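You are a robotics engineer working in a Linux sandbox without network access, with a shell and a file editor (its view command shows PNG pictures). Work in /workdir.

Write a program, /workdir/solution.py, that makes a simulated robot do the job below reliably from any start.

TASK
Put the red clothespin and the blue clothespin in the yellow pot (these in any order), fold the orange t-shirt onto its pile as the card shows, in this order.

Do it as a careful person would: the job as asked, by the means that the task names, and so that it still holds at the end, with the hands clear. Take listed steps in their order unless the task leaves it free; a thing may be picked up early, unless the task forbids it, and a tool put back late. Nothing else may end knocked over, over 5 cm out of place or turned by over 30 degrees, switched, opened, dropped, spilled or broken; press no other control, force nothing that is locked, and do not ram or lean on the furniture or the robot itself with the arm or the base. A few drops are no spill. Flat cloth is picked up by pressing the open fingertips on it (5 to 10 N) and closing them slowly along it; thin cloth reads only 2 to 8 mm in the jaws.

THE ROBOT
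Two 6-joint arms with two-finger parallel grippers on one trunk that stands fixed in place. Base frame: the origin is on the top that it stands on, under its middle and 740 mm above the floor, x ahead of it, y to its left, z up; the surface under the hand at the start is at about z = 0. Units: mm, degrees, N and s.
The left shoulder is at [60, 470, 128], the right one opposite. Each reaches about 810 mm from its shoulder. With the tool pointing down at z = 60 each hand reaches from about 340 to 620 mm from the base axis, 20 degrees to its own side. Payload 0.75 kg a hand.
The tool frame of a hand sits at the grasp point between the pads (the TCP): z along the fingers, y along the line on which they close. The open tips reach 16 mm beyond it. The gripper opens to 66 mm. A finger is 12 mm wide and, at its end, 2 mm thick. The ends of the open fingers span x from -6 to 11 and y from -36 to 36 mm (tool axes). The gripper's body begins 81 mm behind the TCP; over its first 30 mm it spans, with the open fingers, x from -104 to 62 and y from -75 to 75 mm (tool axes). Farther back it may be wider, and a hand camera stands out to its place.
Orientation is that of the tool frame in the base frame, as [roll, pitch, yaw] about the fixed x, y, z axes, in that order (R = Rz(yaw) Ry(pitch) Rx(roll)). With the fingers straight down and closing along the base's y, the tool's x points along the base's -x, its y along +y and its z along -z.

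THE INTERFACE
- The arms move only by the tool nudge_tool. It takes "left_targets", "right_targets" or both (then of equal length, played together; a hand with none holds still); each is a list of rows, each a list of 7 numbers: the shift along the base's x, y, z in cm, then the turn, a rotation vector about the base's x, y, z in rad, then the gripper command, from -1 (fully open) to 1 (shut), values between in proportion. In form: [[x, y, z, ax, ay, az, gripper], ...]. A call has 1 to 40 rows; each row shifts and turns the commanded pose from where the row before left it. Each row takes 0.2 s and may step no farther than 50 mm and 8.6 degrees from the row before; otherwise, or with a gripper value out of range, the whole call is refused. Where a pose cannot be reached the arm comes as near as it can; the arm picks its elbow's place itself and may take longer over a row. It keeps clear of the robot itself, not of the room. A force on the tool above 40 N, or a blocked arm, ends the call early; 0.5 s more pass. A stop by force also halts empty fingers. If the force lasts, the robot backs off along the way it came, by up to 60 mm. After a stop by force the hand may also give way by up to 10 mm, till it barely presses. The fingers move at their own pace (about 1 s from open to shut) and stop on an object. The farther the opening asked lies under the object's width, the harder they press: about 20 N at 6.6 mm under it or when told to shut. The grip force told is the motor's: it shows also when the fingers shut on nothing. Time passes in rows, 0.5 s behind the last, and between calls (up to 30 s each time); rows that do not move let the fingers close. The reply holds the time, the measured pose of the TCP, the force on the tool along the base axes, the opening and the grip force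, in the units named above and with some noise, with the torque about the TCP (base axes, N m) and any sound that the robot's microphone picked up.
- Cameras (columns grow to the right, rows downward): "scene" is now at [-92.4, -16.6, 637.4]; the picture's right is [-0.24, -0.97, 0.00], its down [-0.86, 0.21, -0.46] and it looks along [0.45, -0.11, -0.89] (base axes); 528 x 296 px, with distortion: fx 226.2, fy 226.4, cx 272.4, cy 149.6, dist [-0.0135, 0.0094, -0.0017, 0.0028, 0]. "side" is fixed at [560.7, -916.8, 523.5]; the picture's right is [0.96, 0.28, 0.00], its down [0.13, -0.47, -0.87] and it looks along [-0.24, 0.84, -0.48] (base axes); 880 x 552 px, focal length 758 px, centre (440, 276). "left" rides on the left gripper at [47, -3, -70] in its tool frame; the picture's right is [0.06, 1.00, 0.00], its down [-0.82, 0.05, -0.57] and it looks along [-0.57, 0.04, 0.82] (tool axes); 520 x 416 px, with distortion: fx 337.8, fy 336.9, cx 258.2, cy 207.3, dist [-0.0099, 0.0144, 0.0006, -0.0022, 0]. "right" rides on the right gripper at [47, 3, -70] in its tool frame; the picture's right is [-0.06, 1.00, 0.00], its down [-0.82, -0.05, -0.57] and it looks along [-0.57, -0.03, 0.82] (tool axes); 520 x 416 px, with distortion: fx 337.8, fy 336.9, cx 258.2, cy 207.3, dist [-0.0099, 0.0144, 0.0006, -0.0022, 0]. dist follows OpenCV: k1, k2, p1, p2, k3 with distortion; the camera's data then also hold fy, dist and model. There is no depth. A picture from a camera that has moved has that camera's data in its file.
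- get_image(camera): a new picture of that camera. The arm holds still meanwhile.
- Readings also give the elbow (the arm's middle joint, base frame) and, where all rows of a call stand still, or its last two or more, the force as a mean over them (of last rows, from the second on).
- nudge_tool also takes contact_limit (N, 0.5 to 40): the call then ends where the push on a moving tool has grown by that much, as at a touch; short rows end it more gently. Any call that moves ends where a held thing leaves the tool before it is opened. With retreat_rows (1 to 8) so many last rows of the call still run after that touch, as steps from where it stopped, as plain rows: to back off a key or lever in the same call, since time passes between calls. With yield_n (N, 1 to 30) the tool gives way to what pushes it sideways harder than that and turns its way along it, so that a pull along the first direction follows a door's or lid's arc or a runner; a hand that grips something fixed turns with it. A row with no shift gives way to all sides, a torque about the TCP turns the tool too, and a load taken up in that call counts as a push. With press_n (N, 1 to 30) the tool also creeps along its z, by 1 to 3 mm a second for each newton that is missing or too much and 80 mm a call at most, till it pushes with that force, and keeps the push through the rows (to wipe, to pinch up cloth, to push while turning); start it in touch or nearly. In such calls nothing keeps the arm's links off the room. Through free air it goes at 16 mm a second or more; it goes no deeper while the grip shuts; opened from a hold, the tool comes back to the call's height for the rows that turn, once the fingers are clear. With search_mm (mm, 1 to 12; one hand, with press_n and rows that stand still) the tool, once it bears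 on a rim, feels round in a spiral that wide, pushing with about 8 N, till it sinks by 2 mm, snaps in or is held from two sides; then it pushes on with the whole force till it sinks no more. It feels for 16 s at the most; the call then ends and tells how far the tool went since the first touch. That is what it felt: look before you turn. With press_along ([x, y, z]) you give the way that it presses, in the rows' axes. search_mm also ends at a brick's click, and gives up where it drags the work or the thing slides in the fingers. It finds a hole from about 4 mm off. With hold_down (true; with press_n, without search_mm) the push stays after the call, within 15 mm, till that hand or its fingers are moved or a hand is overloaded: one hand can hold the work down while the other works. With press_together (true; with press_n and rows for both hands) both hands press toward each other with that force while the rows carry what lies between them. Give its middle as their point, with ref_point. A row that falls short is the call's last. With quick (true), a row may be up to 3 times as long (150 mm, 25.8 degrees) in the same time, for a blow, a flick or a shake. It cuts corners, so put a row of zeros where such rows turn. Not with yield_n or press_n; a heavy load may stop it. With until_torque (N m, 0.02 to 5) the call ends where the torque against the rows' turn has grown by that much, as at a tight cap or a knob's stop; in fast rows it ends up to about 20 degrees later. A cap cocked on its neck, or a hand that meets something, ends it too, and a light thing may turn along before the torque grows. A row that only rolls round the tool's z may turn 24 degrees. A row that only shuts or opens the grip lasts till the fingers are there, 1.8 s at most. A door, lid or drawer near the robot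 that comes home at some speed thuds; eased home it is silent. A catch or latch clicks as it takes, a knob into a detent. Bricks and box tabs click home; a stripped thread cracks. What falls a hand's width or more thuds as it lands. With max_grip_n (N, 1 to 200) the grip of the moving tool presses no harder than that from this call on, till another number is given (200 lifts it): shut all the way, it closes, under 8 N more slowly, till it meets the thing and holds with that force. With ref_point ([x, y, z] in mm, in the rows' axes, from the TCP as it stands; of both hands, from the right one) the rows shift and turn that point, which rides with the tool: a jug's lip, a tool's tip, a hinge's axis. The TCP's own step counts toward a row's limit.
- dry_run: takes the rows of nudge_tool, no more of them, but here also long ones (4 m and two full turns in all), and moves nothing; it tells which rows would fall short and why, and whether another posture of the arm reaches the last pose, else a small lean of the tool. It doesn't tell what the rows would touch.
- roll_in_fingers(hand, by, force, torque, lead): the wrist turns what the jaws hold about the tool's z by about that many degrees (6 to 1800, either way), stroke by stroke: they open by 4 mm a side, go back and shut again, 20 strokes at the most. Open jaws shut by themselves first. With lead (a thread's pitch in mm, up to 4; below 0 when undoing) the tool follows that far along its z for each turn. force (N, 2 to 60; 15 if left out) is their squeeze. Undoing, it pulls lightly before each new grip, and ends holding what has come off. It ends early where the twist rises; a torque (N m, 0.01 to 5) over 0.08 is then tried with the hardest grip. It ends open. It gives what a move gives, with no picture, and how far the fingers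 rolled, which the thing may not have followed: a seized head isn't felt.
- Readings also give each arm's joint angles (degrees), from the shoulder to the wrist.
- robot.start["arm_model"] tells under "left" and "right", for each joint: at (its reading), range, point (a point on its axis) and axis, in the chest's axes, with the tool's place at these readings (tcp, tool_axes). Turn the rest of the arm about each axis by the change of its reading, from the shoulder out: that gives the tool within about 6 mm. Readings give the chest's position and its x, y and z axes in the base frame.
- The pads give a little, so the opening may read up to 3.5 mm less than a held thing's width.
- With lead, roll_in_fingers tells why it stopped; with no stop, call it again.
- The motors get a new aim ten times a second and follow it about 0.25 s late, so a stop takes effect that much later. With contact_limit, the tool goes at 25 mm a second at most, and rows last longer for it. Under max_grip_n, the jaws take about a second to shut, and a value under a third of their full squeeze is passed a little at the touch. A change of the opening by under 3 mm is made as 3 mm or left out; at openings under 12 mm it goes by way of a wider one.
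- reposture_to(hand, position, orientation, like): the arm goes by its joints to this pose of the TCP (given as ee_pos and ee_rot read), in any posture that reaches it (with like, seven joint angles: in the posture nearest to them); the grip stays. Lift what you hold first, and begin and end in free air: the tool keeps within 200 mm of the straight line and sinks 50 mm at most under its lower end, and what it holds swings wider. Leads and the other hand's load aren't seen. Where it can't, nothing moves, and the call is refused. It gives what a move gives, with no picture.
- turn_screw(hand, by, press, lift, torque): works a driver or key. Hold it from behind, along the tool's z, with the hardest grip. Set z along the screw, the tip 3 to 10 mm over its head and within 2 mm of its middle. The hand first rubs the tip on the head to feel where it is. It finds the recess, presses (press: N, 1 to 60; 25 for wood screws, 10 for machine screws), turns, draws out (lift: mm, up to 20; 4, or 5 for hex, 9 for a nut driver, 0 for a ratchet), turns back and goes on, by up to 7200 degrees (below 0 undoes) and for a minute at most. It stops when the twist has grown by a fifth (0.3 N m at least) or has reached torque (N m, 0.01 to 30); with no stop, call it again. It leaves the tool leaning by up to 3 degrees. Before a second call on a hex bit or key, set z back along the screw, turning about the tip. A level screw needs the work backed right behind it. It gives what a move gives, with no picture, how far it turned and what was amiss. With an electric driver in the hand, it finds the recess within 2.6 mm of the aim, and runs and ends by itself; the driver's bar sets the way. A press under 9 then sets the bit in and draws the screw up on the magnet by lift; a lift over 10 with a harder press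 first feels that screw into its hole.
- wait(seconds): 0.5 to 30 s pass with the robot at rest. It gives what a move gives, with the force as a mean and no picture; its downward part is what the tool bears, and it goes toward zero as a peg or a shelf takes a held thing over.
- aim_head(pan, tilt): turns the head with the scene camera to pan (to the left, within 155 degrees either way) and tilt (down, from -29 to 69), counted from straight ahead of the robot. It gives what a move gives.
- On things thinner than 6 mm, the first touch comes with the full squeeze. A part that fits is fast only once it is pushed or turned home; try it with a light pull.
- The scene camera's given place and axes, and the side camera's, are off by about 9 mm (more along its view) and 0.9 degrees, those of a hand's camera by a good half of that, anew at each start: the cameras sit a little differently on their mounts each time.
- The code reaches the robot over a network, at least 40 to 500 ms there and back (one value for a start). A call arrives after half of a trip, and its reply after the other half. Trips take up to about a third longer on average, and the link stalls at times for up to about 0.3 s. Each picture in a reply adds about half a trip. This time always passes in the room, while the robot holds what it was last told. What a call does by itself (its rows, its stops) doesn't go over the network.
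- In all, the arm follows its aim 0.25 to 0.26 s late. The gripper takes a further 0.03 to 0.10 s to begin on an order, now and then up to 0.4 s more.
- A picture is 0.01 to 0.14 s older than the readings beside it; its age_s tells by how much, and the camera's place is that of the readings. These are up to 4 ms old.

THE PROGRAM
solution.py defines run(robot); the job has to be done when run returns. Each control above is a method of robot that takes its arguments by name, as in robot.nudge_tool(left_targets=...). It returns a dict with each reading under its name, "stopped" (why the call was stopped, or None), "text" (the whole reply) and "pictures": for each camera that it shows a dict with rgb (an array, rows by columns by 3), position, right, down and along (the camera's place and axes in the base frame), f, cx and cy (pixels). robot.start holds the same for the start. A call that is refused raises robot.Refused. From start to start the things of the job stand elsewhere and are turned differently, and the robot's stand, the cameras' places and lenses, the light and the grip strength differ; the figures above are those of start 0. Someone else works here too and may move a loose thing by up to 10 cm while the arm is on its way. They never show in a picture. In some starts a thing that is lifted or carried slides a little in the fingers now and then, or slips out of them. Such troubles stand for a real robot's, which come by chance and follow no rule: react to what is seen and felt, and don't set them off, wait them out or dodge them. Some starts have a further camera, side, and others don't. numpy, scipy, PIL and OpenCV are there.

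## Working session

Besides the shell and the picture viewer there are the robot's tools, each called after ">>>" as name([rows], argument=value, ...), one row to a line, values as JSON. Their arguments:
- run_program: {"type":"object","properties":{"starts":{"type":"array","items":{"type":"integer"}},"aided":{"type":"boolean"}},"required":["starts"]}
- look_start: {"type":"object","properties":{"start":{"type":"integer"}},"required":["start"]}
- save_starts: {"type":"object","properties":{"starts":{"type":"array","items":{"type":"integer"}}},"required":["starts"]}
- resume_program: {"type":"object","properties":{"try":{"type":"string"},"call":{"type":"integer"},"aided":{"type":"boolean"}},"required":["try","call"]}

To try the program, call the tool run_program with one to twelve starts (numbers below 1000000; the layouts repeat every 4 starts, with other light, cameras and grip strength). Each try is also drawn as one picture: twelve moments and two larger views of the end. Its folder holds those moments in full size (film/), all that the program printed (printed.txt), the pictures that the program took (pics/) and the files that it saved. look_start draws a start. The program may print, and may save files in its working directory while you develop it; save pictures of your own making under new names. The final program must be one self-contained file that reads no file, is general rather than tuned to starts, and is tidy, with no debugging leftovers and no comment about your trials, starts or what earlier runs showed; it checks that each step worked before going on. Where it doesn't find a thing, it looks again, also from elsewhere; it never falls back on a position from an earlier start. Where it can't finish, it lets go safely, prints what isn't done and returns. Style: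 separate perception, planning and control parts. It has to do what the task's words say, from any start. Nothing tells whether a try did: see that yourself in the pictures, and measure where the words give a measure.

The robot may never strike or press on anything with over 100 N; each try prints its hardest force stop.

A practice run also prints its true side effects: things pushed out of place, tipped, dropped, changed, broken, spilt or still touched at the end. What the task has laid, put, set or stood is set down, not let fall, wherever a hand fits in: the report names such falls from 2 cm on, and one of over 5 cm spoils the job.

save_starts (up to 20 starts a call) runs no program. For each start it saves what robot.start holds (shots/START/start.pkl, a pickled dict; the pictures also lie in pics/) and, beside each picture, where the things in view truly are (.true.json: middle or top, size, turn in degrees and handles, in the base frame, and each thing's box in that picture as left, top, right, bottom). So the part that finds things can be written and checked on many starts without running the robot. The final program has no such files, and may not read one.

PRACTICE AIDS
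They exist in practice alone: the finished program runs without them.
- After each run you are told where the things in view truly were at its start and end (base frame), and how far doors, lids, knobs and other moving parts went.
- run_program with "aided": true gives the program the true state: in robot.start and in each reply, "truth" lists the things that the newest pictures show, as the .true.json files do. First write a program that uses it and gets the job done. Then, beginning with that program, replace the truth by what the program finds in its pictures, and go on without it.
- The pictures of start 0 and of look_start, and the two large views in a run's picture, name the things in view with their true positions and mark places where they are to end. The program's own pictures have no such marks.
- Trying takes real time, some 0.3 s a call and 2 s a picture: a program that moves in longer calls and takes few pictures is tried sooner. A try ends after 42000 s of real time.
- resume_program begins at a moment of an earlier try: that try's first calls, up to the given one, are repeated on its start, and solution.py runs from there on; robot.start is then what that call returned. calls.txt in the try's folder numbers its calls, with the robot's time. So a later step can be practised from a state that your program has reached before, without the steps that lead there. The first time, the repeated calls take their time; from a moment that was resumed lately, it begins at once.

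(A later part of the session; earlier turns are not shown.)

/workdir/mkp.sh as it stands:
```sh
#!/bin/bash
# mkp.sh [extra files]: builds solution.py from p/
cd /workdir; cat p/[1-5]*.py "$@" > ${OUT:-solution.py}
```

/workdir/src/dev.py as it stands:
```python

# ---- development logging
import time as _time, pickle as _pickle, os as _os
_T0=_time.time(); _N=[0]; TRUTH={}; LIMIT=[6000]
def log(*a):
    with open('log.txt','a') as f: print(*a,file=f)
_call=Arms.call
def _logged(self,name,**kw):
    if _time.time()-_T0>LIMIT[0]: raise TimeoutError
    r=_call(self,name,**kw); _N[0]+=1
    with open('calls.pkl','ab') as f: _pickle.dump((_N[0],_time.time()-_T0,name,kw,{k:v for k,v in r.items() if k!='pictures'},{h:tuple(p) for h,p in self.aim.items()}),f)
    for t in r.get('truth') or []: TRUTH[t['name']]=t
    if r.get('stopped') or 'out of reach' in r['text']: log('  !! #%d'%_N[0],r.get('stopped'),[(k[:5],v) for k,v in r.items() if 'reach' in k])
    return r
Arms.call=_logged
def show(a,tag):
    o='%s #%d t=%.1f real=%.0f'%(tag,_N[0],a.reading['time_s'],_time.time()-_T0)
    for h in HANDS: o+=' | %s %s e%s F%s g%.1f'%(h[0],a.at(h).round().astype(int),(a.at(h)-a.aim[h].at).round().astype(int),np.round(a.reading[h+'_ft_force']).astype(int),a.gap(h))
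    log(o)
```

```bash
cd /workdir; cat p/3planning.py
```

```text
# ================================================================ planning: the arms' reach

HANDS = ('left', 'right')
SIDE = {'left': 1., 'right': -1.}
OTHER = {'left': 'right', 'right': 'left'}
SHOULDER = {hand: np.array([60., 470. * SIDE[hand], 128.]) for hand in HANDS}
UPPER_ARM, FOREARM, HAND = 306., 300., 216.
TIP = 16.           # the fingertips lie this far beyond the TCP
OPENING = 66.
EMPTY, FIRM = .1, 1.3       # what shut fingers read with nothing in them, and at least with a good hold on cloth
ROLL_RANGE = 166.
LONG_REACH = 575.   # beyond it a hand cannot point straight down at the top
UPRIGHT = np.zeros(2)

Pose = namedtuple('Pose', 'at turn gap', defaults=(None,) * 3)      # at: the point between the fingertips
# deeper: how the grasp is shifted after a miss; firm: what the shut fingers read with all the layers wanted
Grasp = namedtuple('Grasp', 'at yaw gap deeper lean height firm', defaults=(np.zeros(2), UPRIGHT, 18., FIRM))


def leaned(turn, lean):
    """Swings the fingertips toward a level vector, by as many degrees as it is long."""
    return spun(point(-turned(lean), 0) * math.pi / 180) @ turn


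def orient(yaw, lean=UPRIGHT):
    """Fingers down, closing across the heading yaw; then leaned."""
    return leaned(spun(UP * math.radians(yaw)) @ np.diag([-1., 1., -1.]), lean)


def yaw_of(turn):
    return heading(turn[:, 1]) - 90


def outward(hand, at):
    return unit(at[:2] - SHOULDER[hand][:2])


def joints(hand, at, turn):
    """Elbow-up joint angles: base, shoulder, elbow, forearm roll, wrist pitch, tool roll."""
    wrist = at - HAND * turn[:, 2] - SHOULDER[hand]
    span = norm(wrist)
    if not 150 < span < UPPER_ARM + FOREARM - 4:
        return None
    line = math.atan2(math.hypot(*wrist[:2]), wrist[2])
    upper = line - math.acos((UPPER_ARM ** 2 + span ** 2 - FOREARM ** 2) / (2 * UPPER_ARM * span))
    fore = line + math.acos((FOREARM ** 2 + span ** 2 - UPPER_ARM ** 2) / (2 * FOREARM * span))
    base = heading(wrist)
    ahead = compass(base)
    forearm = np.array([point(ahead * math.cos(fore), -math.sin(fore)), point(turned(ahead), 0),
                        point(ahead * math.sin(fore), math.cos(fore))])
    tool = forearm @ turn
    shoulder = math.degrees(upper) - 11.3
    return np.array([base, shoulder, math.degrees(fore) - shoulder, heading((tool[0, 2], -tool[1, 2])),
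                     math.degrees(math.acos(min(1., max(-1., tool[2, 2])))), heading((-tool[2, 0], -tool[2, 1]))])


def slack(hand, at, turn):
    """Degrees left before a joint's end, a straight elbow or a straight wrist."""
    angles = joints(hand, at, turn)
    if angles is None:
        return -90.
    _, shoulder, elbow, roll, pitch, _ = angles
    return min(70 - shoulder, shoulder + 100, elbow - 34, 170 - elbow, 160 - abs(roll), pitch - 14, 125 - pitch)


def tool_roll(hand, pose):
    angles = joints(hand, pose.at, pose.turn)
    return 0. if angles is None else angles[5]


def unwound(hand, before, pose):
    """The pose, rolled back as far as it would wind the wrist past its end."""
    start = tool_roll(hand, before)
    roll = start + wrap(tool_roll(hand, pose) - start)
    excess = roll - np.clip(roll, -ROLL_RANGE, ROLL_RANGE)
    return pose._replace(turn=pose.turn @ spun(UP * math.radians(excess)))


def reaching(hand, at, turn, way=None):
    """The turn, leaned along a way no farther than the arm needs to get there."""
    way = outward(hand, at) if way is None else way
    best, most = turn, slack(hand, at, turn)
    for degrees in [*range(2, 110, 2), *range(-2, -40, -2)]:
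        if most > 5:
            break
        tried = leaned(turn, way * degrees)
        left = slack(hand, at, tried)
        if left > most + .5:
            best, most = tried, left
    return best


def stance(hand, xy, z, yaw, lean=UPRIGHT, gap=None):
    """A pose within reach; what lean the reach asks for keeps both fingertips level, if it can."""
    at = point(xy, z)
    share = compass(yaw) @ outward(hand, at)
    turn = reaching(hand, at, orient(yaw, lean), compass(yaw) * np.sign(share) if abs(share) > .7 else None)
    return Pose(at, turn if slack(hand, at, turn) > 5 else reaching(hand, at, orient(yaw, lean)), gap)


def parked(hand):
    """Out of the head camera's sight of the top's middle, pot and pile."""
    return Pose(np.array([200., 400. * SIDE[hand], 285.]), orient(-40 * SIDE[hand]), OPENING)


def yaw_for(hand, at, closing):
    """The yaw at which the jaws close along a direction, with the wrist least rolled."""
    ahead = heading(outward(hand, at))
    return ahead + wrap(heading(closing) + 90 - ahead, 180)


def grasp_along(hand, at, closing, gap, deeper, **more):
    return Grasp(at, yaw_for(hand, at, closing), gap, deeper, **more)


def tilts(hand, at, closing):
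    """Whether a long reach would lean the hand so that only one of its open fingertips gets down."""
    return norm(at - SHOULDER[hand][:2]) > LONG_REACH and abs(closing @ outward(hand, at)) > .7


def can_pinch(hand, at, edge, reach=690.):
    return 175 < norm(at - SHOULDER[hand][:2]) < reach and at[0] < edge - 12 and norm(at) > 95


# ================================================================ planning: spreading the shirt

HEM_HAND, COLLAR_HAND = 'left', 'right'
DIAGONAL = 460.     # between the grasps on a hem corner and on the opposite sleeve
HEAP_AREA = 46000.
SURE_FIT = 480.

# How the shirt is held by two hands: their distance, how far it hangs down from them, the y of the
# hem hand, and for each hand the x at which it lets go and how much higher it goes than the other.
Drape = namedtuple('Drape', 'span depth hem_y ends lifts')


def free_lane(pot, pile):
    """The y range that pot and pile leave free."""
    ys = np.concatenate([box.corners()[:, 1] for box in (pot, pile) if box])
    return ys[ys < 0].max(initial=-330.), ys[ys > 0].min(initial=360.) - 10


def heap_grasp(mask, edge, pile):
    """A hand and a place well inside the cloth, as near to the top's middle as may be."""
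    depth = cv2.distanceTransform(mask.astype(np.uint8), cv2.DIST_L2, 5) * CELL
    merit = np.minimum(depth, 60) - .15 * np.linalg.norm(GRID - (280, -40), axis=-1)
    merit[~mask | (GRID[..., 0] > edge - 25) | (np.linalg.norm(GRID, axis=-1) < 100)] = -1e3
    at = GRID[np.unravel_index(merit.argmax(), merit.shape)]
    hand = COLLAR_HAND if can_pinch(COLLAR_HAND, at, edge, 620) else HEM_HAND
    return hand, Grasp(at, heading(outward(hand, at)), OPENING, height=40. + PILE_HEIGHT * (pile.beyond(at) < 30))


def tip_grasp(hand, tip, inward):
    """One finger beyond the tip and one on the cloth, or one on either side where that keeps them level."""
    if tilts(hand, tip, inward):
        return grasp_along(hand, tip + inward * 22, turned(inward), 50., 12 * inward)
    return grasp_along(hand, tip + inward * 12, inward, 50., 12 * inward)


def stray_grasp(mask, edge, attempt):
    """For cloth of unknown shape: a hand and an outlying tip, which is sought another way at each attempt."""
    way = compass((0, -45, 0, 45)[attempt % 4])
    for hand in HANDS[::-1] if way[1] < 0 else HANDS:
        tip, inward = tip_of(mask, lambda rim: rim @ way - [1e3 * (not can_pinch(hand, at, edge)) for at in rim])
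        if can_pinch(hand, tip, edge):
            return hand, tip_grasp(hand, tip, inward)
    raise Trouble('the t-shirt lies out of reach')


def hang_pose(hand, z=540.):
    xy = np.array([370., -65. * SIDE[hand]])
    return stance(hand, xy, z, heading(outward(hand, xy)))


def trail_way(hand, length, lane, to_the_end):
    """Lays the hanging shirt down so that its lowest tip ends alone, where the other hand reaches it."""
    top = np.clip(length + 15, 220, 540)
    xy = np.array([165., np.clip(190. * SIDE[hand], lane[0] + 80, lane[1] - 80)])
    heights = [max(top - 250, 60)] + [45] * to_the_end
    return [hang_pose(hand, top)] + [stance(hand, xy, z, heading(outward(hand, xy))) for z in heights]


def sleeve_grasp(fit, side):
    """On a sleeve's upper edge, a little beyond the shoulder seam; None unless that lies flat and free."""
    uv = 182 * side, 350
    at, overlap = fit.place(*uv), fit.overlap(*uv)
    worse, better = sorted(fit.seen(part, side) for part in ('sleeve', 'cuff'))
    if fit.score + 100 * worse < SURE_FIT + 20 or better < .6 or overlap > -5 or fit.crease.depth(at) < 70:
        return None
    out = fit.way(*uv, (.55 * side, .84))
    if tilts(COLLAR_HAND, at, out):
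        return grasp_along(COLLAR_HAND, at - 4 * out, turned(outward(COLLAR_HAND, at)), 40., -6 * out)
    if overlap > -40:
        return grasp_along(COLLAR_HAND, at + 6 * out, out, 34., -3 * out)
    far = norm(at - SHOULDER[COLLAR_HAND][:2]) > LONG_REACH
    return grasp_along(COLLAR_HAND, at, out if far else fit.way(*uv, (.94 * side, .34)), 44., -6 * out)


def hem_grasp(mask, fit, side, gap=44.):
    """On a hem corner that lies flat and free, or is drawn out to a tip at the crease; else None."""
    uv = 156 * side, 0
    corner = fit.place(*uv)
    flat = fit.crease.depth(corner) > 70
    out, within = (fit.way(*uv, (.7 * side, -.7)), 45) if flat else (unit(corner - fit.place(0, 200)), 100)
    tip, inward = tip_of(mask, lambda points: points @ out - 1e3 * (np.linalg.norm(points - corner, axis=1) > within))
    if fit.score < SURE_FIT or norm(tip - corner) > within or flat and fit.overlap(143 * side, 16) > -15:
        return None
    if flat and norm(tip - SHOULDER[HEM_HAND][:2]) < 600:
        return grasp_along(HEM_HAND, tip + fit.way(*uv, (-gap / 4 * side, 14)), fit.way(*uv, (1, 0)), gap, -5 * out)
    return tip_grasp(HEM_HAND, tip, inward)


def side_grasps(mask, fit, edge, gap=44.):
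    """A hem corner and the sleeve of the same side, if the hands that are to hold them reach them."""
    for side in (1, -1):
        grasps = {HEM_HAND: hem_grasp(mask, fit, side, gap), COLLAR_HAND: sleeve_grasp(fit, side)}
        if all(grasp and can_pinch(hand, grasp.at, edge) for hand, grasp in grasps.items()):
            line = grasps[COLLAR_HAND].at - grasps[HEM_HAND].at
            if 280 < norm(line) < 400 and abs(wrap(heading(line) + 90)) < 75:
                return grasps
    return None


def corner_grasp(mask, fit, edge):
    """A sleeve for the collar hand or a hem corner for the hem hand; the shirt then hangs by a diagonal."""
    sides = sorted((1, -1), key=lambda side: -fit.place(156 * side, 0)[0])
    options = [(COLLAR_HAND, sleeve_grasp(fit, side)) for side in sides]
    options += [(HEM_HAND, hem_grasp(mask, fit, side)) for side in sides]
    return next(((hand, grasp) for hand, grasp in options if grasp and can_pinch(hand, grasp.at, edge)), None)


def diagonal_drape(lane, reached=DIAGONAL):
    """Where the soft arms fell short of the span they hold less than a diagonal, and so they ease off."""
    span = max(DIAGONAL - 5 * max(DIAGONAL - 16 - reached, 0), 345.)
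    hem_y = min(max(DIAGONAL / 2, lane[0] + 35 + DIAGONAL), lane[1] - 20) - (DIAGONAL - span) / 2
    return Drape(span, 320., hem_y, dict.fromkeys(HANDS, 135.), dict.fromkeys(HANDS, 0.))


def side_drape(grasps, lane):
    span = np.clip(norm(grasps[HEM_HAND].at - grasps[COLLAR_HAND].at) + 10, 342, 356)
    hem_y = min(max(200., lane[0] + 12 + SHIRT_LENGTH), lane[1] - 15) - 14
    return Drape(span, 405., hem_y, {HEM_HAND: 98., COLLAR_HAND: 68.}, {HEM_HAND: 0., COLLAR_HAND: 50.})


def drape_y(hand, drape):
    return drape.hem_y - drape.span * (hand != HEM_HAND)


def raising_ways(held, drape, edge):
    """Lifts the shirt by both hands and hangs it beyond the top's edge."""
    line = (held[HEM_HAND].at - held[COLLAR_HAND].at)[:2]
    swing = wrap(90 - heading(line))
    middle = ((held[HEM_HAND].at + held[COLLAR_HAND].at)[:2] / 2 + (edge - 110, drape.hem_y - drape.span / 2)) / 2
    ways = {}
    for hand, (at, turn, _) in held.items():
        yaw = yaw_of(turn)
        between = middle + compass(heading(line) + .7 * swing) * SIDE[hand] * min(norm(line), drape.span) / 2
        hanging = stance(hand, (edge + 45, drape_y(hand, drape)), drape.depth + drape.lifts[hand] / 2, yaw + swing)
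        ways[hand] = [stance(hand, at, max(at[2], 60), yaw), stance(hand, between, .55 * drape.depth, yaw + .7 * swing),
                      stance(hand, hanging.at - (105, 5 * SIDE[hand], 0), hanging.at[2], yaw + swing), hanging]
    return ways


def laying_ways(held, drape, edge):
    """Draws the hanging shirt back over the top's edge, which smooths it."""
    ways = {}
    for hand, pose in held.items():
        y, lift, low = drape_y(hand, drape), drape.lifts[hand], .53 * drape.depth
        ways[hand] = [stance(hand, (x, y - inward * SIDE[hand]), z, yaw_of(pose.turn)) for x, inward, z in (
            (edge + 50, 0, low + lift), (edge - 60 - .6 * lift, 0, .46 * low + .9 * lift),
            (edge - 200 - .8 * lift, 0, 44 + .4 * lift), (drape.ends[hand], 4, 16))]
    return ways


def lies_flat(fit, held, leeway):
    """Spread out, with the hem on the hem hand's side and both hands on the near edge."""
    hem, sleeve = (fit.frame.local(held[hand].at[:2]) for hand in (HEM_HAND, COLLAR_HAND))
    parts = fit.seen('hem', 1, (156, 0)), fit.seen('side', 1), fit.seen('sleeve', 1), fit.seen('shoulder', 1)
    return (abs(wrap(heading(fit.frame.up) + 90)) < 12 and min(parts) > .75 and abs(fit.frame.scale - 1.02) < .055
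            and all(np.abs(hem - (-135, 20)) < 30 + leeway) and all(np.abs(sleeve - (-163, 350)) < 36 + leeway))


# ================================================================ planning: folding

NEAR, FAR = -1, 1       # the shirt's sides, by the sign of u
CHEST_HALF = 85.        # half the folded shirt's width
HEM_HALF = 63.          # the hem ends beneath and spreads on the way, so it is made narrower
SPARE = {NEAR: 8.5, FAR: 5.5}       # by how much a fold comes to lie within the line aimed at
HEM_FROM, HEM_TO = 22., 340.        # the v at which the hem is taken and laid down
FLAP_GAP = 32.          # a small opening gathers little of a flap
STRIP_ROWS = np.arange(50., 331., 20.)

# leans: each hand's own; backward: added on the way; steep: how soon the hands rise to their full arch
Fold = namedtuple('Fold', 'ends height leans backward steep')


def fold_line(side, v):
    return side * np.interp(v, (20, 350), (HEM_HALF, CHEST_HALF))


def strip_misses(mask, frame):
    """By how much, along u, each edge misses its fold line, in each row."""
    edges = np.array([edges_at(mask, frame, v=v) for v in STRIP_ROWS]).T
    return {side: edge - fold_line(side, STRIP_ROWS) for side, edge in zip((NEAR, FAR), edges)}


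def side_fold(frame, held, side):
    """Takes the held edge to its mirror image across that side's fold line."""
    hem, chest = (frame.place(fold_line(side, v) + SPARE[side] * side, v) for v in (20, 350))
    line = Line(hem, turned(unit(chest - hem)))
    ends = {hand: line.mirrored(pose.at[:2]) for hand, pose in held.items()}
    return Fold(ends, 17., dict.fromkeys(HANDS, UPRIGHT), 30., 6.)


def hem_fold(mask, frame):
    """Each hand takes one folded edge by the hem, with all its layers; returns the grasps and the fold."""
    edges = dict(zip((NEAR, FAR), edges_at(mask, frame, v=HEM_FROM + 3)))
    shift = -np.mean(list(edges.values()))
    grasps, ends = {}, {}
    for hand, side in ((HEM_HAND, FAR), (COLLAR_HAND, NEAR)):
        inward = -side * frame.across
        grasps[hand] = grasp_along(hand, frame.place(edges[side] - 12 * side, HEM_FROM), inward, 50., 4 * inward,
                                   lean=17 * inward, height=24., firm=2.3)
        ends[hand] = frame.place(edges[side] + shift - 9 * side, HEM_TO)
    return grasps, Fold(ends, 34., {hand: grasp.lean for hand, grasp in grasps.items()}, 0., 2.5)


def fold_ways(held, fold):
    """An arch from each hand to its end, the hand leaning back from what it lays down."""
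    ways = {}
    for hand, (at, turn, _) in held.items():
        travel = fold.ends[hand] - at[:2]
        ways[hand] = []
        for part in np.arange(1, 7) / 6:
            arch = .39 * norm(travel) * math.sin(math.pi * part) * min(fold.steep * part, 1)
            ways[hand].append(stance(hand, at[:2] + travel * (1 - math.cos(math.pi * part)) / 2,
                                     12 + (fold.height - 12) * part + arch,
                                     yaw_of(turn), fold.leans[hand] - unit(travel) * fold.backward * part))
    return ways


def packet_lengths(mask, frame):
    """From the collar to the folded end, on either side."""
    return [frame.scale * (SHIRT_LENGTH - edges_at(mask, frame, u=side * CARRY_HALF)[0]) for side in (NEAR, FAR)]


def packet_faults(mask, frame, pile):
    """By how much a shirt with its hem folded up is skewed, too long or short, and too wide."""
    lengths = packet_lengths(mask, frame)
    u, v = frame.local(GRID[mask]).T
    return abs(lengths[0] - lengths[1]), abs(np.mean(lengths) - pile.length), np.abs(u).max() - CHEST_HALF


# ================================================================ planning: onto the pile

DOCK_X, DOCK_HEADING = 288., -13.       # where both hands reach the pile
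CARRY_HALF = 62.    # half the distance between the hands on the folded end
CARRY_LEAN = 20.
CARRY_DEPTH = 14.   # how far within the folded end they hold it
END_LEAD = 4.       # how far the folded end is ahead of the fingertips that draw it


def packet_grasps(mask, frame):
    """The folded end, to either side of the collar's axis, with one finger of each hand scooping under it."""
    grasps = {}
    for hand in HANDS:
        u = SIDE[hand] * CARRY_HALF / frame.scale
        grasps[hand] = Grasp(frame.place(u, edges_at(mask, frame, u=u)[0] + CARRY_DEPTH), heading(frame.across), 54.,
                             8 * frame.up, frame.way(-SIDE[hand] * (CARRY_LEAN - 2), 20), 34., 4.4)
    return grasps


def dock_for(grasps, pile):
    """The pile's place beside the folded shirt, with room for the hands between them."""
    y = max(grasp.at[1] for grasp in grasps.values()) + 82 + pile.width / 2
    return pile._replace(middle=np.array([DOCK_X, max(y, 130.)]), axis=compass(DOCK_HEADING))


def carry_pair(middle, z, yaw, lean=UPRIGHT):
    """Both hands side by side, leaned apart so that their bodies clear each other."""
    return {hand: stance(hand, middle + SIDE[hand] * CARRY_HALF * compass(yaw), z, yaw,
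                         lean - SIDE[hand] * CARRY_LEAN * compass(yaw)) for hand in HANDS}


def pair_over(pile, along, above, lean):
    return carry_pair(pile.middle + along * pile.axis, PILE_HEIGHT + above, heading(turned(pile.axis)), -lean * pile.axis)


def packet_ways(grasps, frame, pile):
    """Lifts the folded end, turns the chest to the robot and leans the shirt against the pile's near edge."""
    start = np.mean([grasp.at for grasp in grasps.values()], 0)
    top = norm(frame.place(0, SHIRT_LENGTH) - start) + 38
    yaw, last_yaw = heading(frame.across), heading(turned(pile.axis))
    lifted, before = start + 60 * frame.up, pile.middle - 172 * pile.axis
    pairs = [carry_pair(start + 25 * frame.up, 90, yaw), carry_pair(lifted, 190, yaw), carry_pair(lifted, top, yaw)]
    pairs += [carry_pair(lifted + (before - lifted) * part, top, yaw + (last_yaw - yaw) * part)
              for part in (.25, .5, .75, 1)]
    pairs += [pair_over(pile, -148, top - 40, 0), pair_over(pile, -86, 140, 10)]
    return {hand: [pair[hand] for pair in pairs] for hand in HANDS}


def drawing_pairs(pile, length):
    """The stops at which a folded shirt of some length is drawn farther onto the pile, till it lies on its middle."""
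    last = .6 * length - 19
    return [pair_over(pile, *stop) for stop in ((14, 76, 25), (last - 30, 40, 38), (last, 36, 40), (last, 26, 40))]


def drawing_miss(mask, pile, hand, goal, at):
    """How far a hand's part of the folded end lies short of where it should be, and how far the hand is too low."""
    end = edges_at(mask, Frame(pile.middle, pile.axis), u=SIDE[hand] * (CARRY_HALF - 14))[1]
    short = (goal[:2] - pile.middle) @ pile.axis + END_LEAD - end
    return np.clip(point(short * pile.axis, max(goal[2] - at[2], 0)), -25, 25)


def lay_faults(mask, pile):
    """By how much a shirt on the pile differs from it in size, misses its edges, and sticks out of its own box."""
    rim = rim_of(mask)[0]
    local = Frame(pile.middle, pile.axis).local(rim)
    full = np.array([pile.width + 14, pile.length + 18])        # with its rounded sides and its collar's points
    misses = np.array([local.max(0), -local.min(0)]) - full / 2
    return np.abs(misses.sum(0)).max(), np.abs(misses).max(), box_of(mask).beyond(rim).max()


def pile_track(pile, goal):
    """The places on the arc that takes the pile nearest to a goal; pushed on a long side, it goes square to that."""
    travel = goal.middle[1] - pile.middle[1]

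    def place(turn, part):
        chord = turned(compass(heading(pile.axis) + turn * part / 2))
        return pile._replace(middle=pile.middle + chord * travel * part / chord[1],
                             axis=compass(heading(pile.axis) + turn * part))

    def miss(turn):
        end = place(turn, 1)
        return math.hypot(norm(end.middle - goal.middle), 3 * wrap(heading(end.axis) - heading(goal.axis)))

    best = min(np.linspace(-1, 1, 31) * math.degrees(abs(travel) / 400), key=miss)
    return [place(best, part) for part in np.linspace(0, 1, 2 + int(abs(travel) / 35))]


def pile_push(pile, goal):
    """A hand, its touches on the pile's side, each with the way into it, and where they leave the pile."""
    track = pile_track(pile, goal)
    sign = math.copysign(1, goal.middle[1] - pile.middle[1])
    touches = [(place.middle - sign * turned(place.axis) * (place.width / 2 + 4), sign * turned(place.axis))
               for place in track]
    if sign < 0 or touches[0][0][1] > 130:
        return 'left', touches, track[-1]
    count = sum(at[1] < 178 for at, _ in touches)
    return 'right', touches[:count], track[count - 1]
```

```bash
cd /workdir; cat p/1geometry.py p/2perception.py | head -420
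```

```text
"""Puts the two clothespins in the pot, then folds the orange t-shirt onto its pile.

The shirt is unfolded by hanging it from its tips, laid out face down between pot and pile, and
folded as on the card. Only one hand reaches the pile, so the pile is slid to where both hands can
lay the folded shirt on it, and slid back afterwards. Units: mm, degrees and N, in the base frame.
"""
import math
from collections import namedtuple

import cv2
import numpy as np
from scipy.optimize import least_squares
from scipy.spatial import cKDTree
from scipy.spatial.transform import Rotation


class Trouble(Exception):
    """A step that did not work."""


# ================================================================ geometry

UP = np.array([0., 0., 1.])
AHEAD, LEFT = np.eye(2)


def norm(vector):
    return float(np.linalg.norm(vector))


def unit(vector):
    return np.asarray(vector, float) / max(norm(vector), 1e-9)


def heading(vector):
    return math.degrees(math.atan2(vector[1], vector[0]))


def compass(degrees):
    return np.array([math.cos(math.radians(degrees)), math.sin(math.radians(degrees))])


def turned(vector):
    """A level direction, turned a quarter to the left."""
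    return np.array([-vector[1], vector[0]])


def wrap(degrees, period=360.):
    return (degrees + period / 2) % period - period / 2


def point(xy, z):
    return np.array([xy[0], xy[1], z], float)


def spun(vector):
    """The matrix of a rotation vector."""
    return cv2.Rodrigues(np.asarray(vector, float))[0]


def twist_between(first, second):
    return Rotation.from_matrix(second @ first.T).as_rotvec()


class Frame(namedtuple('Frame', 'origin up scale', defaults=(1.,))):
    """A shirt's own axes on the top: v runs along up from the hem's middle, u to the left of it."""

    @property
    def across(self):
        return turned(self.up)

    def way(self, *uv):
        return np.reshape(uv, (-1, 2)).squeeze() @ np.array([self.across, self.up])

    def place(self, *uv):
        return self.origin + self.scale * self.way(*uv)

    def local(self, points):
        return (points - self.origin) @ np.array([self.across, self.up]).T / self.scale


class Line(namedtuple('Line', 'at normal')):
    def depth(self, points):
        return (points - self.at) @ self.normal

    def mirrored(self, points):
        return points - 2 * np.multiply.outer(self.depth(points), self.normal)

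    def mirrored_ways(self, ways):
        return self.mirrored(self.at + ways) - self.at


class Box(namedtuple('Box', 'middle axis length width')):
    def corners(self):
        return np.array([self.middle + along * self.axis * self.length / 2 + across * turned(self.axis) * self.width / 2
                         for along, across in ((1, 1), (1, -1), (-1, -1), (-1, 1))])

    def beyond(self, points):
        """How far points lie outside the box; below zero inside it."""
        local = np.abs((points - self.middle) @ np.array([self.axis, turned(self.axis)]).T)
        return (local - [self.length / 2, self.width / 2]).max(-1)

    def facing(self, way):
        """The same box, described by the axis nearest to a direction."""
        if abs(self.axis @ way) < abs(turned(self.axis) @ way):
            return Box(self.middle, turned(self.axis), self.width, self.length).facing(way)
        return self._replace(axis=self.axis * math.copysign(1, self.axis @ way))


# ================================================================ perception

CELL = 2.
GRID = np.array([-80., -660.]) + CELL * np.stack(np.mgrid[:350, :660], -1)
COLOURS = {'orange': (11, 35, .36), 'yellow': (37, 68, .4), 'red': (-20, 10, .36),
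           'blue': (176, 245, .25), 'green': (80, 175, .09)}    # hue from, hue to, least saturation
PIN_HEIGHT, POT_HEIGHT, PILE_HEIGHT = 17., 40., 42.
RIM_WIDTH = 8.

# Half of the spread shirt's outline as (u, v): each part with the corner at which it ends.
HALF_OUTLINE = (('hem', (156, 0)), ('side', (157, 247)), ('armpit', (194, 238)), ('cuff', (248, 315)),
                ('sleeve', (146, 382)), ('shoulder', (52, 425)), ('neck', (0, 416)))
TELLING = {'hem': .6, 'side': .6, 'armpit': 2., 'cuff': 1.6, 'sleeve': 1.2, 'shoulder': 1., 'neck': 1.4}
SHIRT_LENGTH = 425.
CHEST_PRINT = (0., 308.)


class View:
    """One picture with its camera's geometry."""

    def __init__(self, picture, shift=(0., 0., 0.), twist=np.eye(3)):
        self.rgb = np.asarray(picture['rgb'])
        self.eye = np.asarray(picture['position'], float) + shift
        self.axes = twist @ np.column_stack([picture[name] for name in ('right', 'down', 'along')])
        self.lens = np.array([[picture['f'], 0, picture['cx']],
                              [0, picture.get('fy', picture['f']), picture['cy']], [0, 0, 1.]])
        self.dist = np.asarray(picture.get('dist', np.zeros(5)), float)

    def pixels(self, points):
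        local = (np.asarray(points, float) - self.eye) @ self.axes
        x, y = np.moveaxis(np.clip(local[..., :2] / np.maximum(local[..., 2:], 1e-3), -2.5, 2.5), -1, 0)
        k1, k2, p1, p2, k3 = self.dist
        r2 = x * x + y * y
        radial = 1 + r2 * (k1 + r2 * (k2 + r2 * k3))
        bent = np.stack([x * radial + 2 * p1 * x * y + p2 * (r2 + 2 * x * x),
                         y * radial + p1 * (r2 + 2 * y * y) + 2 * p2 * x * y], -1)
        return bent * np.diag(self.lens)[:2] + self.lens[:2, 2]

    def sample(self, image, points):
        return cv2.remap(image, self.pixels(points).astype(np.float32), None, cv2.INTER_LINEAR)

    def table_white(self):
        """The colour of the bare top, by which a picture's cast is taken out."""
        colours = self.sample(self.rgb, np.insert(GRID[70:240:2, 80:-80:2], 2, 0, -1)).reshape(-1, 3).astype(float)
        pale = colours[(np.ptp(colours, axis=1) < .3 * colours.max(1)) & (colours.min(1) > 60)]
        if len(pale) < 50:
            return np.full(3, 200.)
        return np.median(pale[pale.sum(1) >= np.median(pale.sum(1))], 0)


class Sheet:
    """A picture redrawn on a plane, true to scale for things in that plane."""

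    def __init__(self, view, white, points):
        rgb = view.sample((view.rgb / white).astype(np.float32), points)
        hue, self.saturation, self.value = cv2.split(cv2.cvtColor(rgb, cv2.COLOR_RGB2HSV))
        self.hue = wrap(hue - 120) + 120

    def mask(self, colour, strength=1.):
        first, last, least = COLOURS[colour]
        return (self.hue > first) & (self.hue < last) & (self.saturation > least * strength) & (self.value > .12)


def grown(mask, by):
    size = 2 * int(round(abs(by) / CELL)) + 1
    change = cv2.dilate if by > 0 else cv2.erode
    return change(mask.astype(np.uint8), cv2.getStructuringElement(cv2.MORPH_ELLIPSE, (size, size))) > 0


def patches(mask):
    """The largest connected parts of a mask, largest first."""
    count, labels, stats, _ = cv2.connectedComponentsWithStats(mask.astype(np.uint8))
    return [labels == 1 + index for index in np.argsort(-stats[1:count, cv2.CC_STAT_AREA])[:6]]


def area(mask):
    return mask.sum() * CELL ** 2


def solid(mask, least):
    """The largest patch of a mask without specks and holes, or None if it is under an area."""
    for patch in patches(grown(grown(grown(mask, -2), 4), -2))[:1]:
        rim = cv2.findContours(patch.astype(np.uint8), cv2.RETR_EXTERNAL, cv2.CHAIN_APPROX_SIMPLE)[0]
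        whole = cv2.fillPoly(np.zeros(patch.shape, np.uint8), rim, 1) > 0
        if area(whole) > least:
            return whole
    return None


def drawn(polygon):
    cells = np.round((polygon - GRID[0, 0]) / CELL).astype(np.int32)[:, ::-1]
    return cv2.fillPoly(np.zeros(GRID.shape[:2], np.uint8), [cells], 1) > 0


def hull(mask):
    """The convex shape around a mask's largest patch and the patches near it."""
    points = GRID[grown(grown(mask, -2), 2)]
    near = points[np.linalg.norm(points - GRID[patches(mask)[0]].mean(0), axis=1) < 120]
    return drawn(cv2.convexHull(near.astype(np.float32))[:, 0])


def rim_of(mask):
    """The points of a patch's outline with their outward directions."""
    rim = max(cv2.findContours(mask.astype(np.uint8), cv2.RETR_EXTERNAL, cv2.CHAIN_APPROX_NONE)[0], key=len)
    columns, rows = rim[::2, 0].T
    slope = np.stack(np.gradient(cv2.GaussianBlur(mask.astype(np.float32), (0, 0), 2.)), -1)[rows, columns]
    normals = -slope / np.maximum(np.linalg.norm(slope, axis=1, keepdims=True), 1e-6)
    return GRID[rows, columns] + normals * CELL / 2, normals


def box_of(mask):
    """The box along a patch's straight sides; round corners and small bumps do not count."""
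    points, normals = rim_of(mask)
    angles = np.degrees(np.arctan2(normals[:, 1], normals[:, 0]))
    angle = max(range(90), key=lambda tried: np.sum(np.abs(wrap(angles - tried, 90)) < 10))
    for _ in range(3):
        ways = np.array([compass(angle + quarter) for quarter in (0, 90, 180, 270)])
        sides = [points[normals @ way > .9] if np.sum(normals @ way > .9) > 3 else points for way in ways]
        reach = [np.percentile(side @ way, 60) for side, way in zip(sides, ways)]
        moments = np.zeros(2)
        for side, way, far in zip(sides, ways, reach):
            near = side[np.abs(side @ way - far) < 7]
            if len(near) > 3:
                along, out = (near - near.mean(0)) @ turned(way), (near - near.mean(0)) @ way
                moments += along @ along, -along @ out
        angle += heading(moments)
    middle = ways[0] * (reach[0] - reach[2]) / 2 + ways[1] * (reach[1] - reach[3]) / 2
    return Box(middle, ways[0], reach[0] + reach[2], reach[1] + reach[3])


def shirt_model(step=6.):
    """Points along the spread shirt's outline, their outward directions, their parts, and the polygon."""
    points, normals, parts = [], [], []
    corners = np.array([(0, 0)] + [corner for _, corner in HALF_OUTLINE], float)
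    for side in (1, -1):
        for (part, _), start, end in zip(HALF_OUTLINE, corners, corners[1:]):
            count = round(norm(end - start) / step)
            points += [(start + (end - start) * (index + .5) / count) * (side, 1) for index in range(count)]
            normals += [-turned(unit(end - start)) * (side, 1)] * count
            parts += [(part, side)] * count
    return np.array(points), np.array(normals), parts, np.vstack([corners, corners[-2:0:-1] * (-1, 1)])


MODEL_POINTS, MODEL_NORMALS, MODEL_PARTS, MODEL_POLYGON = shirt_model()
MODEL_WEIGHTS = np.array([TELLING[part] for part, _ in MODEL_PARTS])


def likely_frames(points, normals, crease, count=16, cell=10., size=140):
    """Lets each pair of like-facing points of picture and model vote for where the shirt lies."""
    corner = points.mean(0) - cell * size / 2
    middle = np.array([0., SHIRT_LENGTH / 2])
    middles = corner + cell * (np.stack(np.mgrid[:size, :size], -1) + .5)
    found = []
    for angle in range(0, 360, 4):
        frame = Frame(np.zeros(2), compass(angle))
        seen, modelled = np.nonzero(normals @ frame.way(MODEL_NORMALS).T > .96)
        cells = ((points[seen] - frame.way(MODEL_POINTS - middle)[modelled] - corner) / cell).astype(int)
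        votes = np.bincount(np.clip(cells, 0, size - 1) @ (size, 1), MODEL_WEIGHTS[modelled], size * size)
        votes = cv2.GaussianBlur(votes.reshape(size, size), (3, 3), .7)
        votes[crease.depth(middles) < (90 if abs(frame.up @ crease.normal) < .24 else -15)] = 0
        for _ in range(2):
            row, column = np.unravel_index(votes.argmax(), votes.shape)
            found.append((votes[row, column], frame._replace(origin=middles[row, column] - frame.way(middle))))
            votes[max(row - 4, 0):row + 5, max(column - 4, 0):column + 5] = 0
    frames = []
    for _, frame in sorted(found, key=lambda entry: -entry[0]):
        if not any(frame.up @ kept.up > .985 and norm(frame.place(middle) - kept.place(middle)) < 40 for kept in frames):
            frames.append(frame)
        if len(frames) == count:
            break
    return frames


def straight_edge(points, normals, outward):
    """The line along the longest straight piece of an outline that faces about outward."""
    facing = points[normals @ outward > .8]
    if len(facing) < 8:
        raise Trouble('no straight edge is seen')

    def along(angle):
        depths = facing @ compass(angle)
        near = np.abs(depths - depths[:, None]) < 4
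        return facing[near[near.sum(1).argmax()]]

    piece = max((along(heading(outward) + change) for change in range(-20, 21, 2)), key=len)
    normal = np.linalg.eigh(np.cov(piece.T))[1][:, 0]
    return Line(piece.mean(0), normal * math.copysign(1, -normal @ outward))


class Outline:
    """Points with their outward directions, onto which a frame's marks can be drawn."""

    def __init__(self, points, normals):
        self.points = points
        self.tree = cKDTree(np.hstack([points, normals * 16]))

    def snapped(self, start, marks, mark_normals, reaches, stiffness):
        """The best frame near a first guess, and by how much each mark misses. Stiffness: of turn and scale."""
        frame = start
        for reach in reaches:
            placed, ways = frame.place(marks), frame.way(mark_normals)
            misses, nearest = self.tree.query(np.hstack([placed, ways * 16]))
            weights = np.maximum(1 - (misses / reach) ** 2, 0)[:, None]
            middle = placed.mean(0)
            levers = (placed - middle) / 200
            effects = weights * np.column_stack([ways, np.sum(levers * ways[:, ::-1] * (1, -1), 1), np.sum(levers * ways, 1)])
            offsets = np.sum((self.points[nearest] - placed) * ways * weights, 1)
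            strayed = 200 * np.array([start.across @ frame.up, frame.scale - start.scale])
            *shift, turn, growth = np.linalg.solve(effects.T @ effects + np.diag([.3, .3, *stiffness]),
                                                   effects.T @ offsets - (0, 0, *(strayed * stiffness)))
            frame = Frame(np.zeros(2), unit(frame.up + frame.across * turn / 200), frame.scale + growth / 200)
            frame = frame._replace(origin=middle + shift - frame.place(marks.mean(0)))
        return frame, misses


class Fit(namedtuple('Fit', 'frame crease score found')):
    """The shirt as a flat model whose part before the crease is folded over; found marks its outline's points."""

    def place(self, u, v):
        at = self.frame.place(u, v)
        return at if self.crease.depth(at) > 0 else self.crease.mirrored(at)

    def way(self, u, v, way):
        way = self.frame.way(way)
        return way if self.crease.depth(self.frame.place(u, v)) > 0 else self.crease.mirrored_ways(way)

    def seen(self, part, side, near=None):
        """The share of a part of the outline that was found; of all of it, or of what is near a point (u, v)."""
        chosen = np.array([name == (part, side) for name in MODEL_PARTS])
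        if near is not None:
            chosen &= np.linalg.norm(MODEL_POINTS - near, axis=1) < 90
        return self.found[chosen].mean()

    def overlap(self, u, v):
        """How deep a point lies within the part on the crease's other side; below zero clear of it."""
        twin = self.frame.local(self.crease.mirrored(self.frame.place(u, v)))
        return cv2.pointPolygonTest(MODEL_POLYGON.astype(np.float32), tuple(twin.tolist()), True)


def fit_shirt(mask):
    """Lays the model on a patch, as a shirt comes to lie that is drawn toward the robot by two points."""
    points, normals = rim_of(mask)
    crease = straight_edge(points, normals, -AHEAD)
    free = (crease.depth(points) > 14) | (normals @ crease.normal > -.7)
    points = np.vstack([points[free], crease.mirrored(points[free])])
    normals = np.vstack([normals[free], crease.mirrored_ways(normals[free])])
    outline, beyond, wide = Outline(points, normals), crease.depth(GRID) > 0, grown(mask, 10)

    def refined(guess):
        frame, misses = outline.snapped(guess, MODEL_POINTS, MODEL_NORMALS, (22, 18, 15, 13, 11, 10, 10, 10), (.1, 4))
        polygon = frame.place(MODEL_POLYGON)
        covered = drawn(polygon) | drawn(crease.mirrored(polygon))
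        amiss = area(mask & beyond & ~grown(covered, 10)) / 30 + area(covered & beyond & ~wide) / 60
        return Fit(frame, crease, 6 * MODEL_WEIGHTS @ np.maximum(1 - (misses / 14) ** 2, 0) - amiss, misses < 14)

    return max(map(refined, likely_frames(points, normals, crease)), key=lambda fit: fit.score)


def lasting_part(u, v):
    """The near fold and the collar of a shirt, which the later folds leave as they are."""
    return (u < -40) & (v > 30) | (u < 70) & (v > 385)


class Landmarks:
    """A patch's outline, or a part of it, in a frame's own axes; by it the frame is found again."""

    def __init__(self, mask, frame, part=None):
        points, normals = rim_of(mask)
        kept = part(*frame.local(points).T) if part else slice(None)
        self.marks = frame.local(points[kept])
        self.normals = normals[kept] @ np.array([frame.across, frame.up]).T

    def track(self, mask, frame, from_v=-np.inf):
        """Where the frame has been dragged to, by the marks beyond some v."""
        kept = self.marks[:, 1] > from_v
        return Outline(*rim_of(mask)).snapped(frame, self.marks[kept], self.normals[kept],
                                              (40, 32, 25, 18, 14, 11, 9, 9), (.5, 1e3))[0]

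    def follow(self, mask, up):
        """Where the frame has gone with the whole patch, however far, if it points about along up."""
        return self.track(mask, Frame(rim_of(mask)[0].mean(0) - Frame(0, up).way(self.marks.mean(0)), up))


def tip_of(mask, merit):
    """The point of a patch's outline with most merit, and the direction from there into the cloth."""
    points, _ = rim_of(mask)
    tip = points[np.argmax(merit(points))]
    cloth = GRID[mask]
    return tip, unit(cloth[np.linalg.norm(cloth - tip, axis=1) < 45].mean(0) - tip)


def edges_at(mask, frame, u=None, v=None):
    """The least and greatest u that a patch covers at some v, or the other way round."""
    us, vs = frame.local(GRID[mask]).T
    line = vs[np.abs(us - u) < 5] if v is None else us[np.abs(vs - v) < 5]
    if not len(line):
        raise Trouble('the t-shirt is no longer where it was laid')
    return line.min(), line.max()


class Scene:
    """What one picture shows on the top."""

    def __init__(self, view, edge=None):
        self.view = view
        self.white = view.table_white()
        self.plans = {}
        self.edge = edge or self.front_edge()
        self.top = (GRID[..., 0] > -10) & (GRID[..., 0] < self.edge + 25) & (np.abs(GRID[..., 1]) < 610)

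    def plan(self, z):
```

```bash
cd /workdir; cat p/1geometry.py p/2perception.py | tail -n +421; ./mkp.sh p/dev.py; time ./py tmp/l3.py 0 2>&1 | tail -20; grep -c . loc/0/log.txt; grep -E "HOOK|CRASH" loc/0/log.txt
```

```text
        if z not in self.plans:
            self.plans[z] = Sheet(self.view, self.white, np.insert(GRID, 2, z, -1))
        return self.plans[z]

    def footprint(self, colour, *heights):
        """What has a colour at all these heights; so the sides of a thick thing do not widen it."""
        return np.all([self.top] + [self.plan(z).mask(colour) for z in heights], 0)

    def front_edge(self):
        """How far ahead the top ends."""
        bare = (self.plan(0).saturation < .09) & (self.plan(0).value > .6)
        share = bare[:, np.abs(GRID[0, :, 1]) < 280].mean(1)
        rows = np.flatnonzero(GRID[:, 0, 0] > 380)[:-5]
        drops = [share[row - 5:row].mean() - share[row:row + 5].mean() for row in rows]
        return float(GRID[rows[np.argmax(drops)], 0, 0])

    def pot(self):
        masks = [self.footprint('yellow', z) for z in (4, POT_HEIGHT - 2)]
        if any(solid(mask, 1500) is None for mask in masks):
            return None
        mask = solid(hull(masks[0]) & hull(masks[1]), 4000)
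        return None if mask is None else box_of(mask)

    def way_into_pot(self, colour, held, pin, pot):
        """In a hand's picture, the level way from the held pin's middle to the pot's; None if one is not seen.

        Both are cut off by the picture's near edge, so they are measured from their far ends."""
        axes, middles = np.array([pot.axis, turned(pot.axis)]), []
        for shade, z, box, within in (('yellow', POT_HEIGHT, pot, 125), (colour, held[2] + PIN_HEIGHT - 2, pin, 60)):
            near = np.linalg.norm(GRID - held[:2], axis=-1) < within
            along, across = axes @ GRID[self.footprint(shade, z) & near].T
            if len(along) < 20 or shade == 'yellow' and abs(np.ptp(across) - pot.width) > 25:
                return None
            middles.append((np.sort(along)[-3] - box.length / 2, np.percentile(across, (.5, 99.5)).mean()))
        return np.subtract(*middles) @ axes

    def in_pot(self, colour):
        """In a picture from above, whether a pin lies in the pot and clear of its rim. Glare may pale it there."""
        pot = self.pot()
        if pot is None:
            return False
        beyond = pot.beyond(GRID)
        found = self.plan(POT_HEIGHT - 2).mask(colour, np.where(beyond < -RIM_WIDTH, .5, 1.)) & (beyond < 20)
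        return area(found) > 250 and np.percentile(beyond[found], 99) < -RIM_WIDTH

    def pile(self, least=20000):
        mask = solid(self.footprint('green', PILE_HEIGHT - 14, PILE_HEIGHT - 4), least)
        return None if mask is None else box_of(mask).facing(AHEAD)

    def shirt_on_pile(self):
        return self.shirt(PILE_HEIGHT + 7, PILE_HEIGHT + 25)

    def pin(self, colour, z=PIN_HEIGHT / 2, within=True):
        mask = self.footprint(colour, z) & within
        for other in ('orange', 'green'):
            large = solid(self.footprint(other, z), 9000)
            if large is not None:
                mask &= ~grown(large, 12 if other == 'orange' else 24)
        for patch in patches(grown(mask, 4)):
            if 350 < area(patch & mask) < 3200:
                points = GRID[patch & mask]
                axis = np.linalg.eigh(np.cov(points.T))[1][:, 1]
                along, across = ((points - points.mean(0)) @ way for way in (axis, turned(axis)))
                if 45 < np.ptp(along) < 110 and np.ptp(across) < 42:
                    middle = points.mean(0) + axis * (along.min() + along.max()) / 2
                    return Box(middle, axis, np.ptp(along), np.ptp(across))
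        return None

    def shirt(self, *heights):
        return solid(self.footprint('orange', *heights), 6000)

    def shows_print(self, frame):
        chest = np.linalg.norm(GRID - frame.place(CHEST_PRINT), axis=-1) < 32
        return area(chest & ~self.plan(4).mask('orange')) > 400

    def wrinkles(self, frame):
        """How dark, in percent, the darkest streaks on the shirt's back are."""
        u, v = np.moveaxis(frame.local(GRID), -1, 0)
        cloth = grown(self.plan(4).mask('orange'), -6).astype(np.float32)
        light = np.log(self.plan(4).value + .02) * cloth
        fine, coarse = (cv2.GaussianBlur(light, (0, 0), size) / (cv2.GaussianBlur(cloth, (0, 0), size) + 1e-4)
                        for size in (2., 9.))
        back = (cloth > 0) & (u > -95) & (u < 130) & (v > 40) & (v < 350)
        return 100 * np.percentile((coarse - fine)[back], 99) if back.any() else 100.

    def hanging_length(self, held):
        """How far the shirt hangs down from a point."""
        way = unit(held[:2] - self.view.eye[:2])
        drop, aside = np.mgrid[0:held[2]:CELL, -170:170:CELL]
        points = held - drop[..., None] * UP + aside[..., None] * point(turned(way), 0)
        mask = solid(Sheet(self.view, self.white, points).mask('orange'), 1000)
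        return 0. if mask is None else float(drop[mask].max())


def find_fingertips(view, at, turn):
    """The pixel of the shut fingers' point, which is darker than its shadow on the top; None if unclear."""
    tip, root = view.pixels([at, at - 36 * turn[:, 2]])
    way = unit(tip - root)
    scale = norm(at - view.eye) / view.lens[0, 0]
    along, across = np.mgrid[-70:60, -60:61] / scale
    pixels = (tip + along[..., None] * way + across[..., None] * turned(way)).astype(np.float32)
    light = cv2.remap((view.rgb / view.table_white()).max(2).astype(np.float32), pixels, None, cv2.INTER_CUBIC)
    dark = light < np.percentile(light[10:50, 35:-35], 20) + .11
    labels = cv2.connectedComponents(dark.astype(np.uint8))[1]
    finger = labels == np.bincount(labels[10:50][dark[10:50]]).argmax()
    last = np.flatnonzero(finger.any(1))[-1]
    if 25 < last < 125 and finger[last - 8].sum() <= 22 and finger[last - 20].sum() <= 36:
        return pixels[last, int(round(np.nonzero(finger[last - 4:last + 1])[1].mean()))]
    return None


def fit_camera(picture, tips, pixels):
    """The shift and turn of a camera that put the fingertips where they were seen."""
    def camera(change):
        return change[:3], spun(change[3:] / 1000)

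    def misses(change):
        seen = (View(picture, *camera(change)).pixels(tips) - pixels).ravel()
        return np.r_[seen / np.sqrt(1 + np.abs(seen) / 2) / 1.2, change[:3] / 8, change[3:] / 14]

    return camera(least_squares(misses, np.zeros(6), x_scale=10).x)


0 cal t23 []
0 unfold t72 []
0 diag side t94 []
0 side t109 []
[array([-101.,   21.]), array([-133.,  357.])]
0 near t115 []
0 far t129 []
0 hem t146 [(130.9, 'hands collide'), (131.7, 'hands collide'), (131.9, 'hands collide')]
0 pile t189 [(166.7, 'hands collide'), (166.9, 'hands collide'), (167.1, 'hands collide'), (170.5, 'left body hits table'), (170.5, 'hands collide')]
[286. 148.  88.]
0 back t220 []
[295. 397.  88.]
32
real	0m20.713s
user	0m19.453s
sys	0m1.113s
```

```bash
cd /workdir; nproc; free -g | head -2; for s in 72 73 74 75 76 77 78 79 80 81 82 83; do echo -n "$s: "; awk '{print $2,$3}' runs/030_start$s/log.txt | grep -E '^t[0-9]+ r[0-9]+' | awk '{t=substr($1,2); r=substr($2,2); b=int(r/40); if(!(b in seen)){seen[b]=1; printf "%s/%s ", t, r}; lt=t; lr=r} END {print " end", lt "/" lr}'; done; cat lg.py
```

```text
2
               total        used        free      shared  buff/cache   available
Mem:               3           0           3           0           0           3
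72: 18/0 130/45 200/81  end 304/119
73: 21/0 140/46 204/84 288/125 352/161 446/200 555/240  end 555/240
74: 20/0 132/40 192/84 294/132 363/163 455/200 578/240  end 578/240
75: 21/0 129/42 195/80 287/123 388/161 498/201 607/241  end 607/241
76: 18/0 119/42 191/84 283/123 365/162 468/200  end 484/206
77: 19/0 124/42 195/84 275/122 360/162  end 442/186
78: 23/0 145/43 209/82 299/122 404/168  end 463/181
79: 18/0 121/42 178/80 267/123 342/160 450/205 542/240  end 542/240
80: 18/0 159/41 217/80 313/121  end 408/155
81: 18/0 126/45 197/83 282/120  end 319/131
82: 21/0 133/41 212/87 296/121 382/161 519/202 623/240  end 623/240
83: 24/1 137/42 206/83 306/121 391/160  end 434/169
import sys,re,glob
run=sys.argv[1]
for d in sorted(glob.glob(f'runs/{run}_start*'),key=lambda s:int(s.split('start')[1])):
    if sys.argv[2:] and d.split('start')[1] not in sys.argv[2:]: continue
    o=[]
    for l in open(d+'/log.txt'):
        w=l.split(); n=w[0][1:]; t=' '.join(w[3:])
        if t.startswith('camera'): o.append('cam'+w[-3]+'/'+w[-1])
        elif t.startswith('fit'): o.append('#%s F%s'%(n,w[4]))
        elif t.startswith('hang'): o.append('H'+w[5]+w[4])
        elif t.startswith('pinch {'): o.append('P'+''.join(re.findall(r'([lr]):G',t)))
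        elif t.startswith('pinched False'): o.append('MISS')
        elif t.startswith(('flat','print')): o.append(w[3]+w[4][0])
        elif t.startswith('wrinkles'): o.append('w'+w[4])
        elif t.startswith(('>>','!!')): o.append('['+t.replace('>> trouble: ','')[:50]+']')
        elif t.startswith('TIME'): o.append('TIME'+w[1]+w[2])
        elif t.startswith('strip'): o.append('S')
        elif t.startswith('push'): o.append('push')
        elif t.startswith(('misfit','on pile')): o.append('#'+n+' '+t.split(' T[')[0])
    print(d.split('_')[1],' '.join(o))
```

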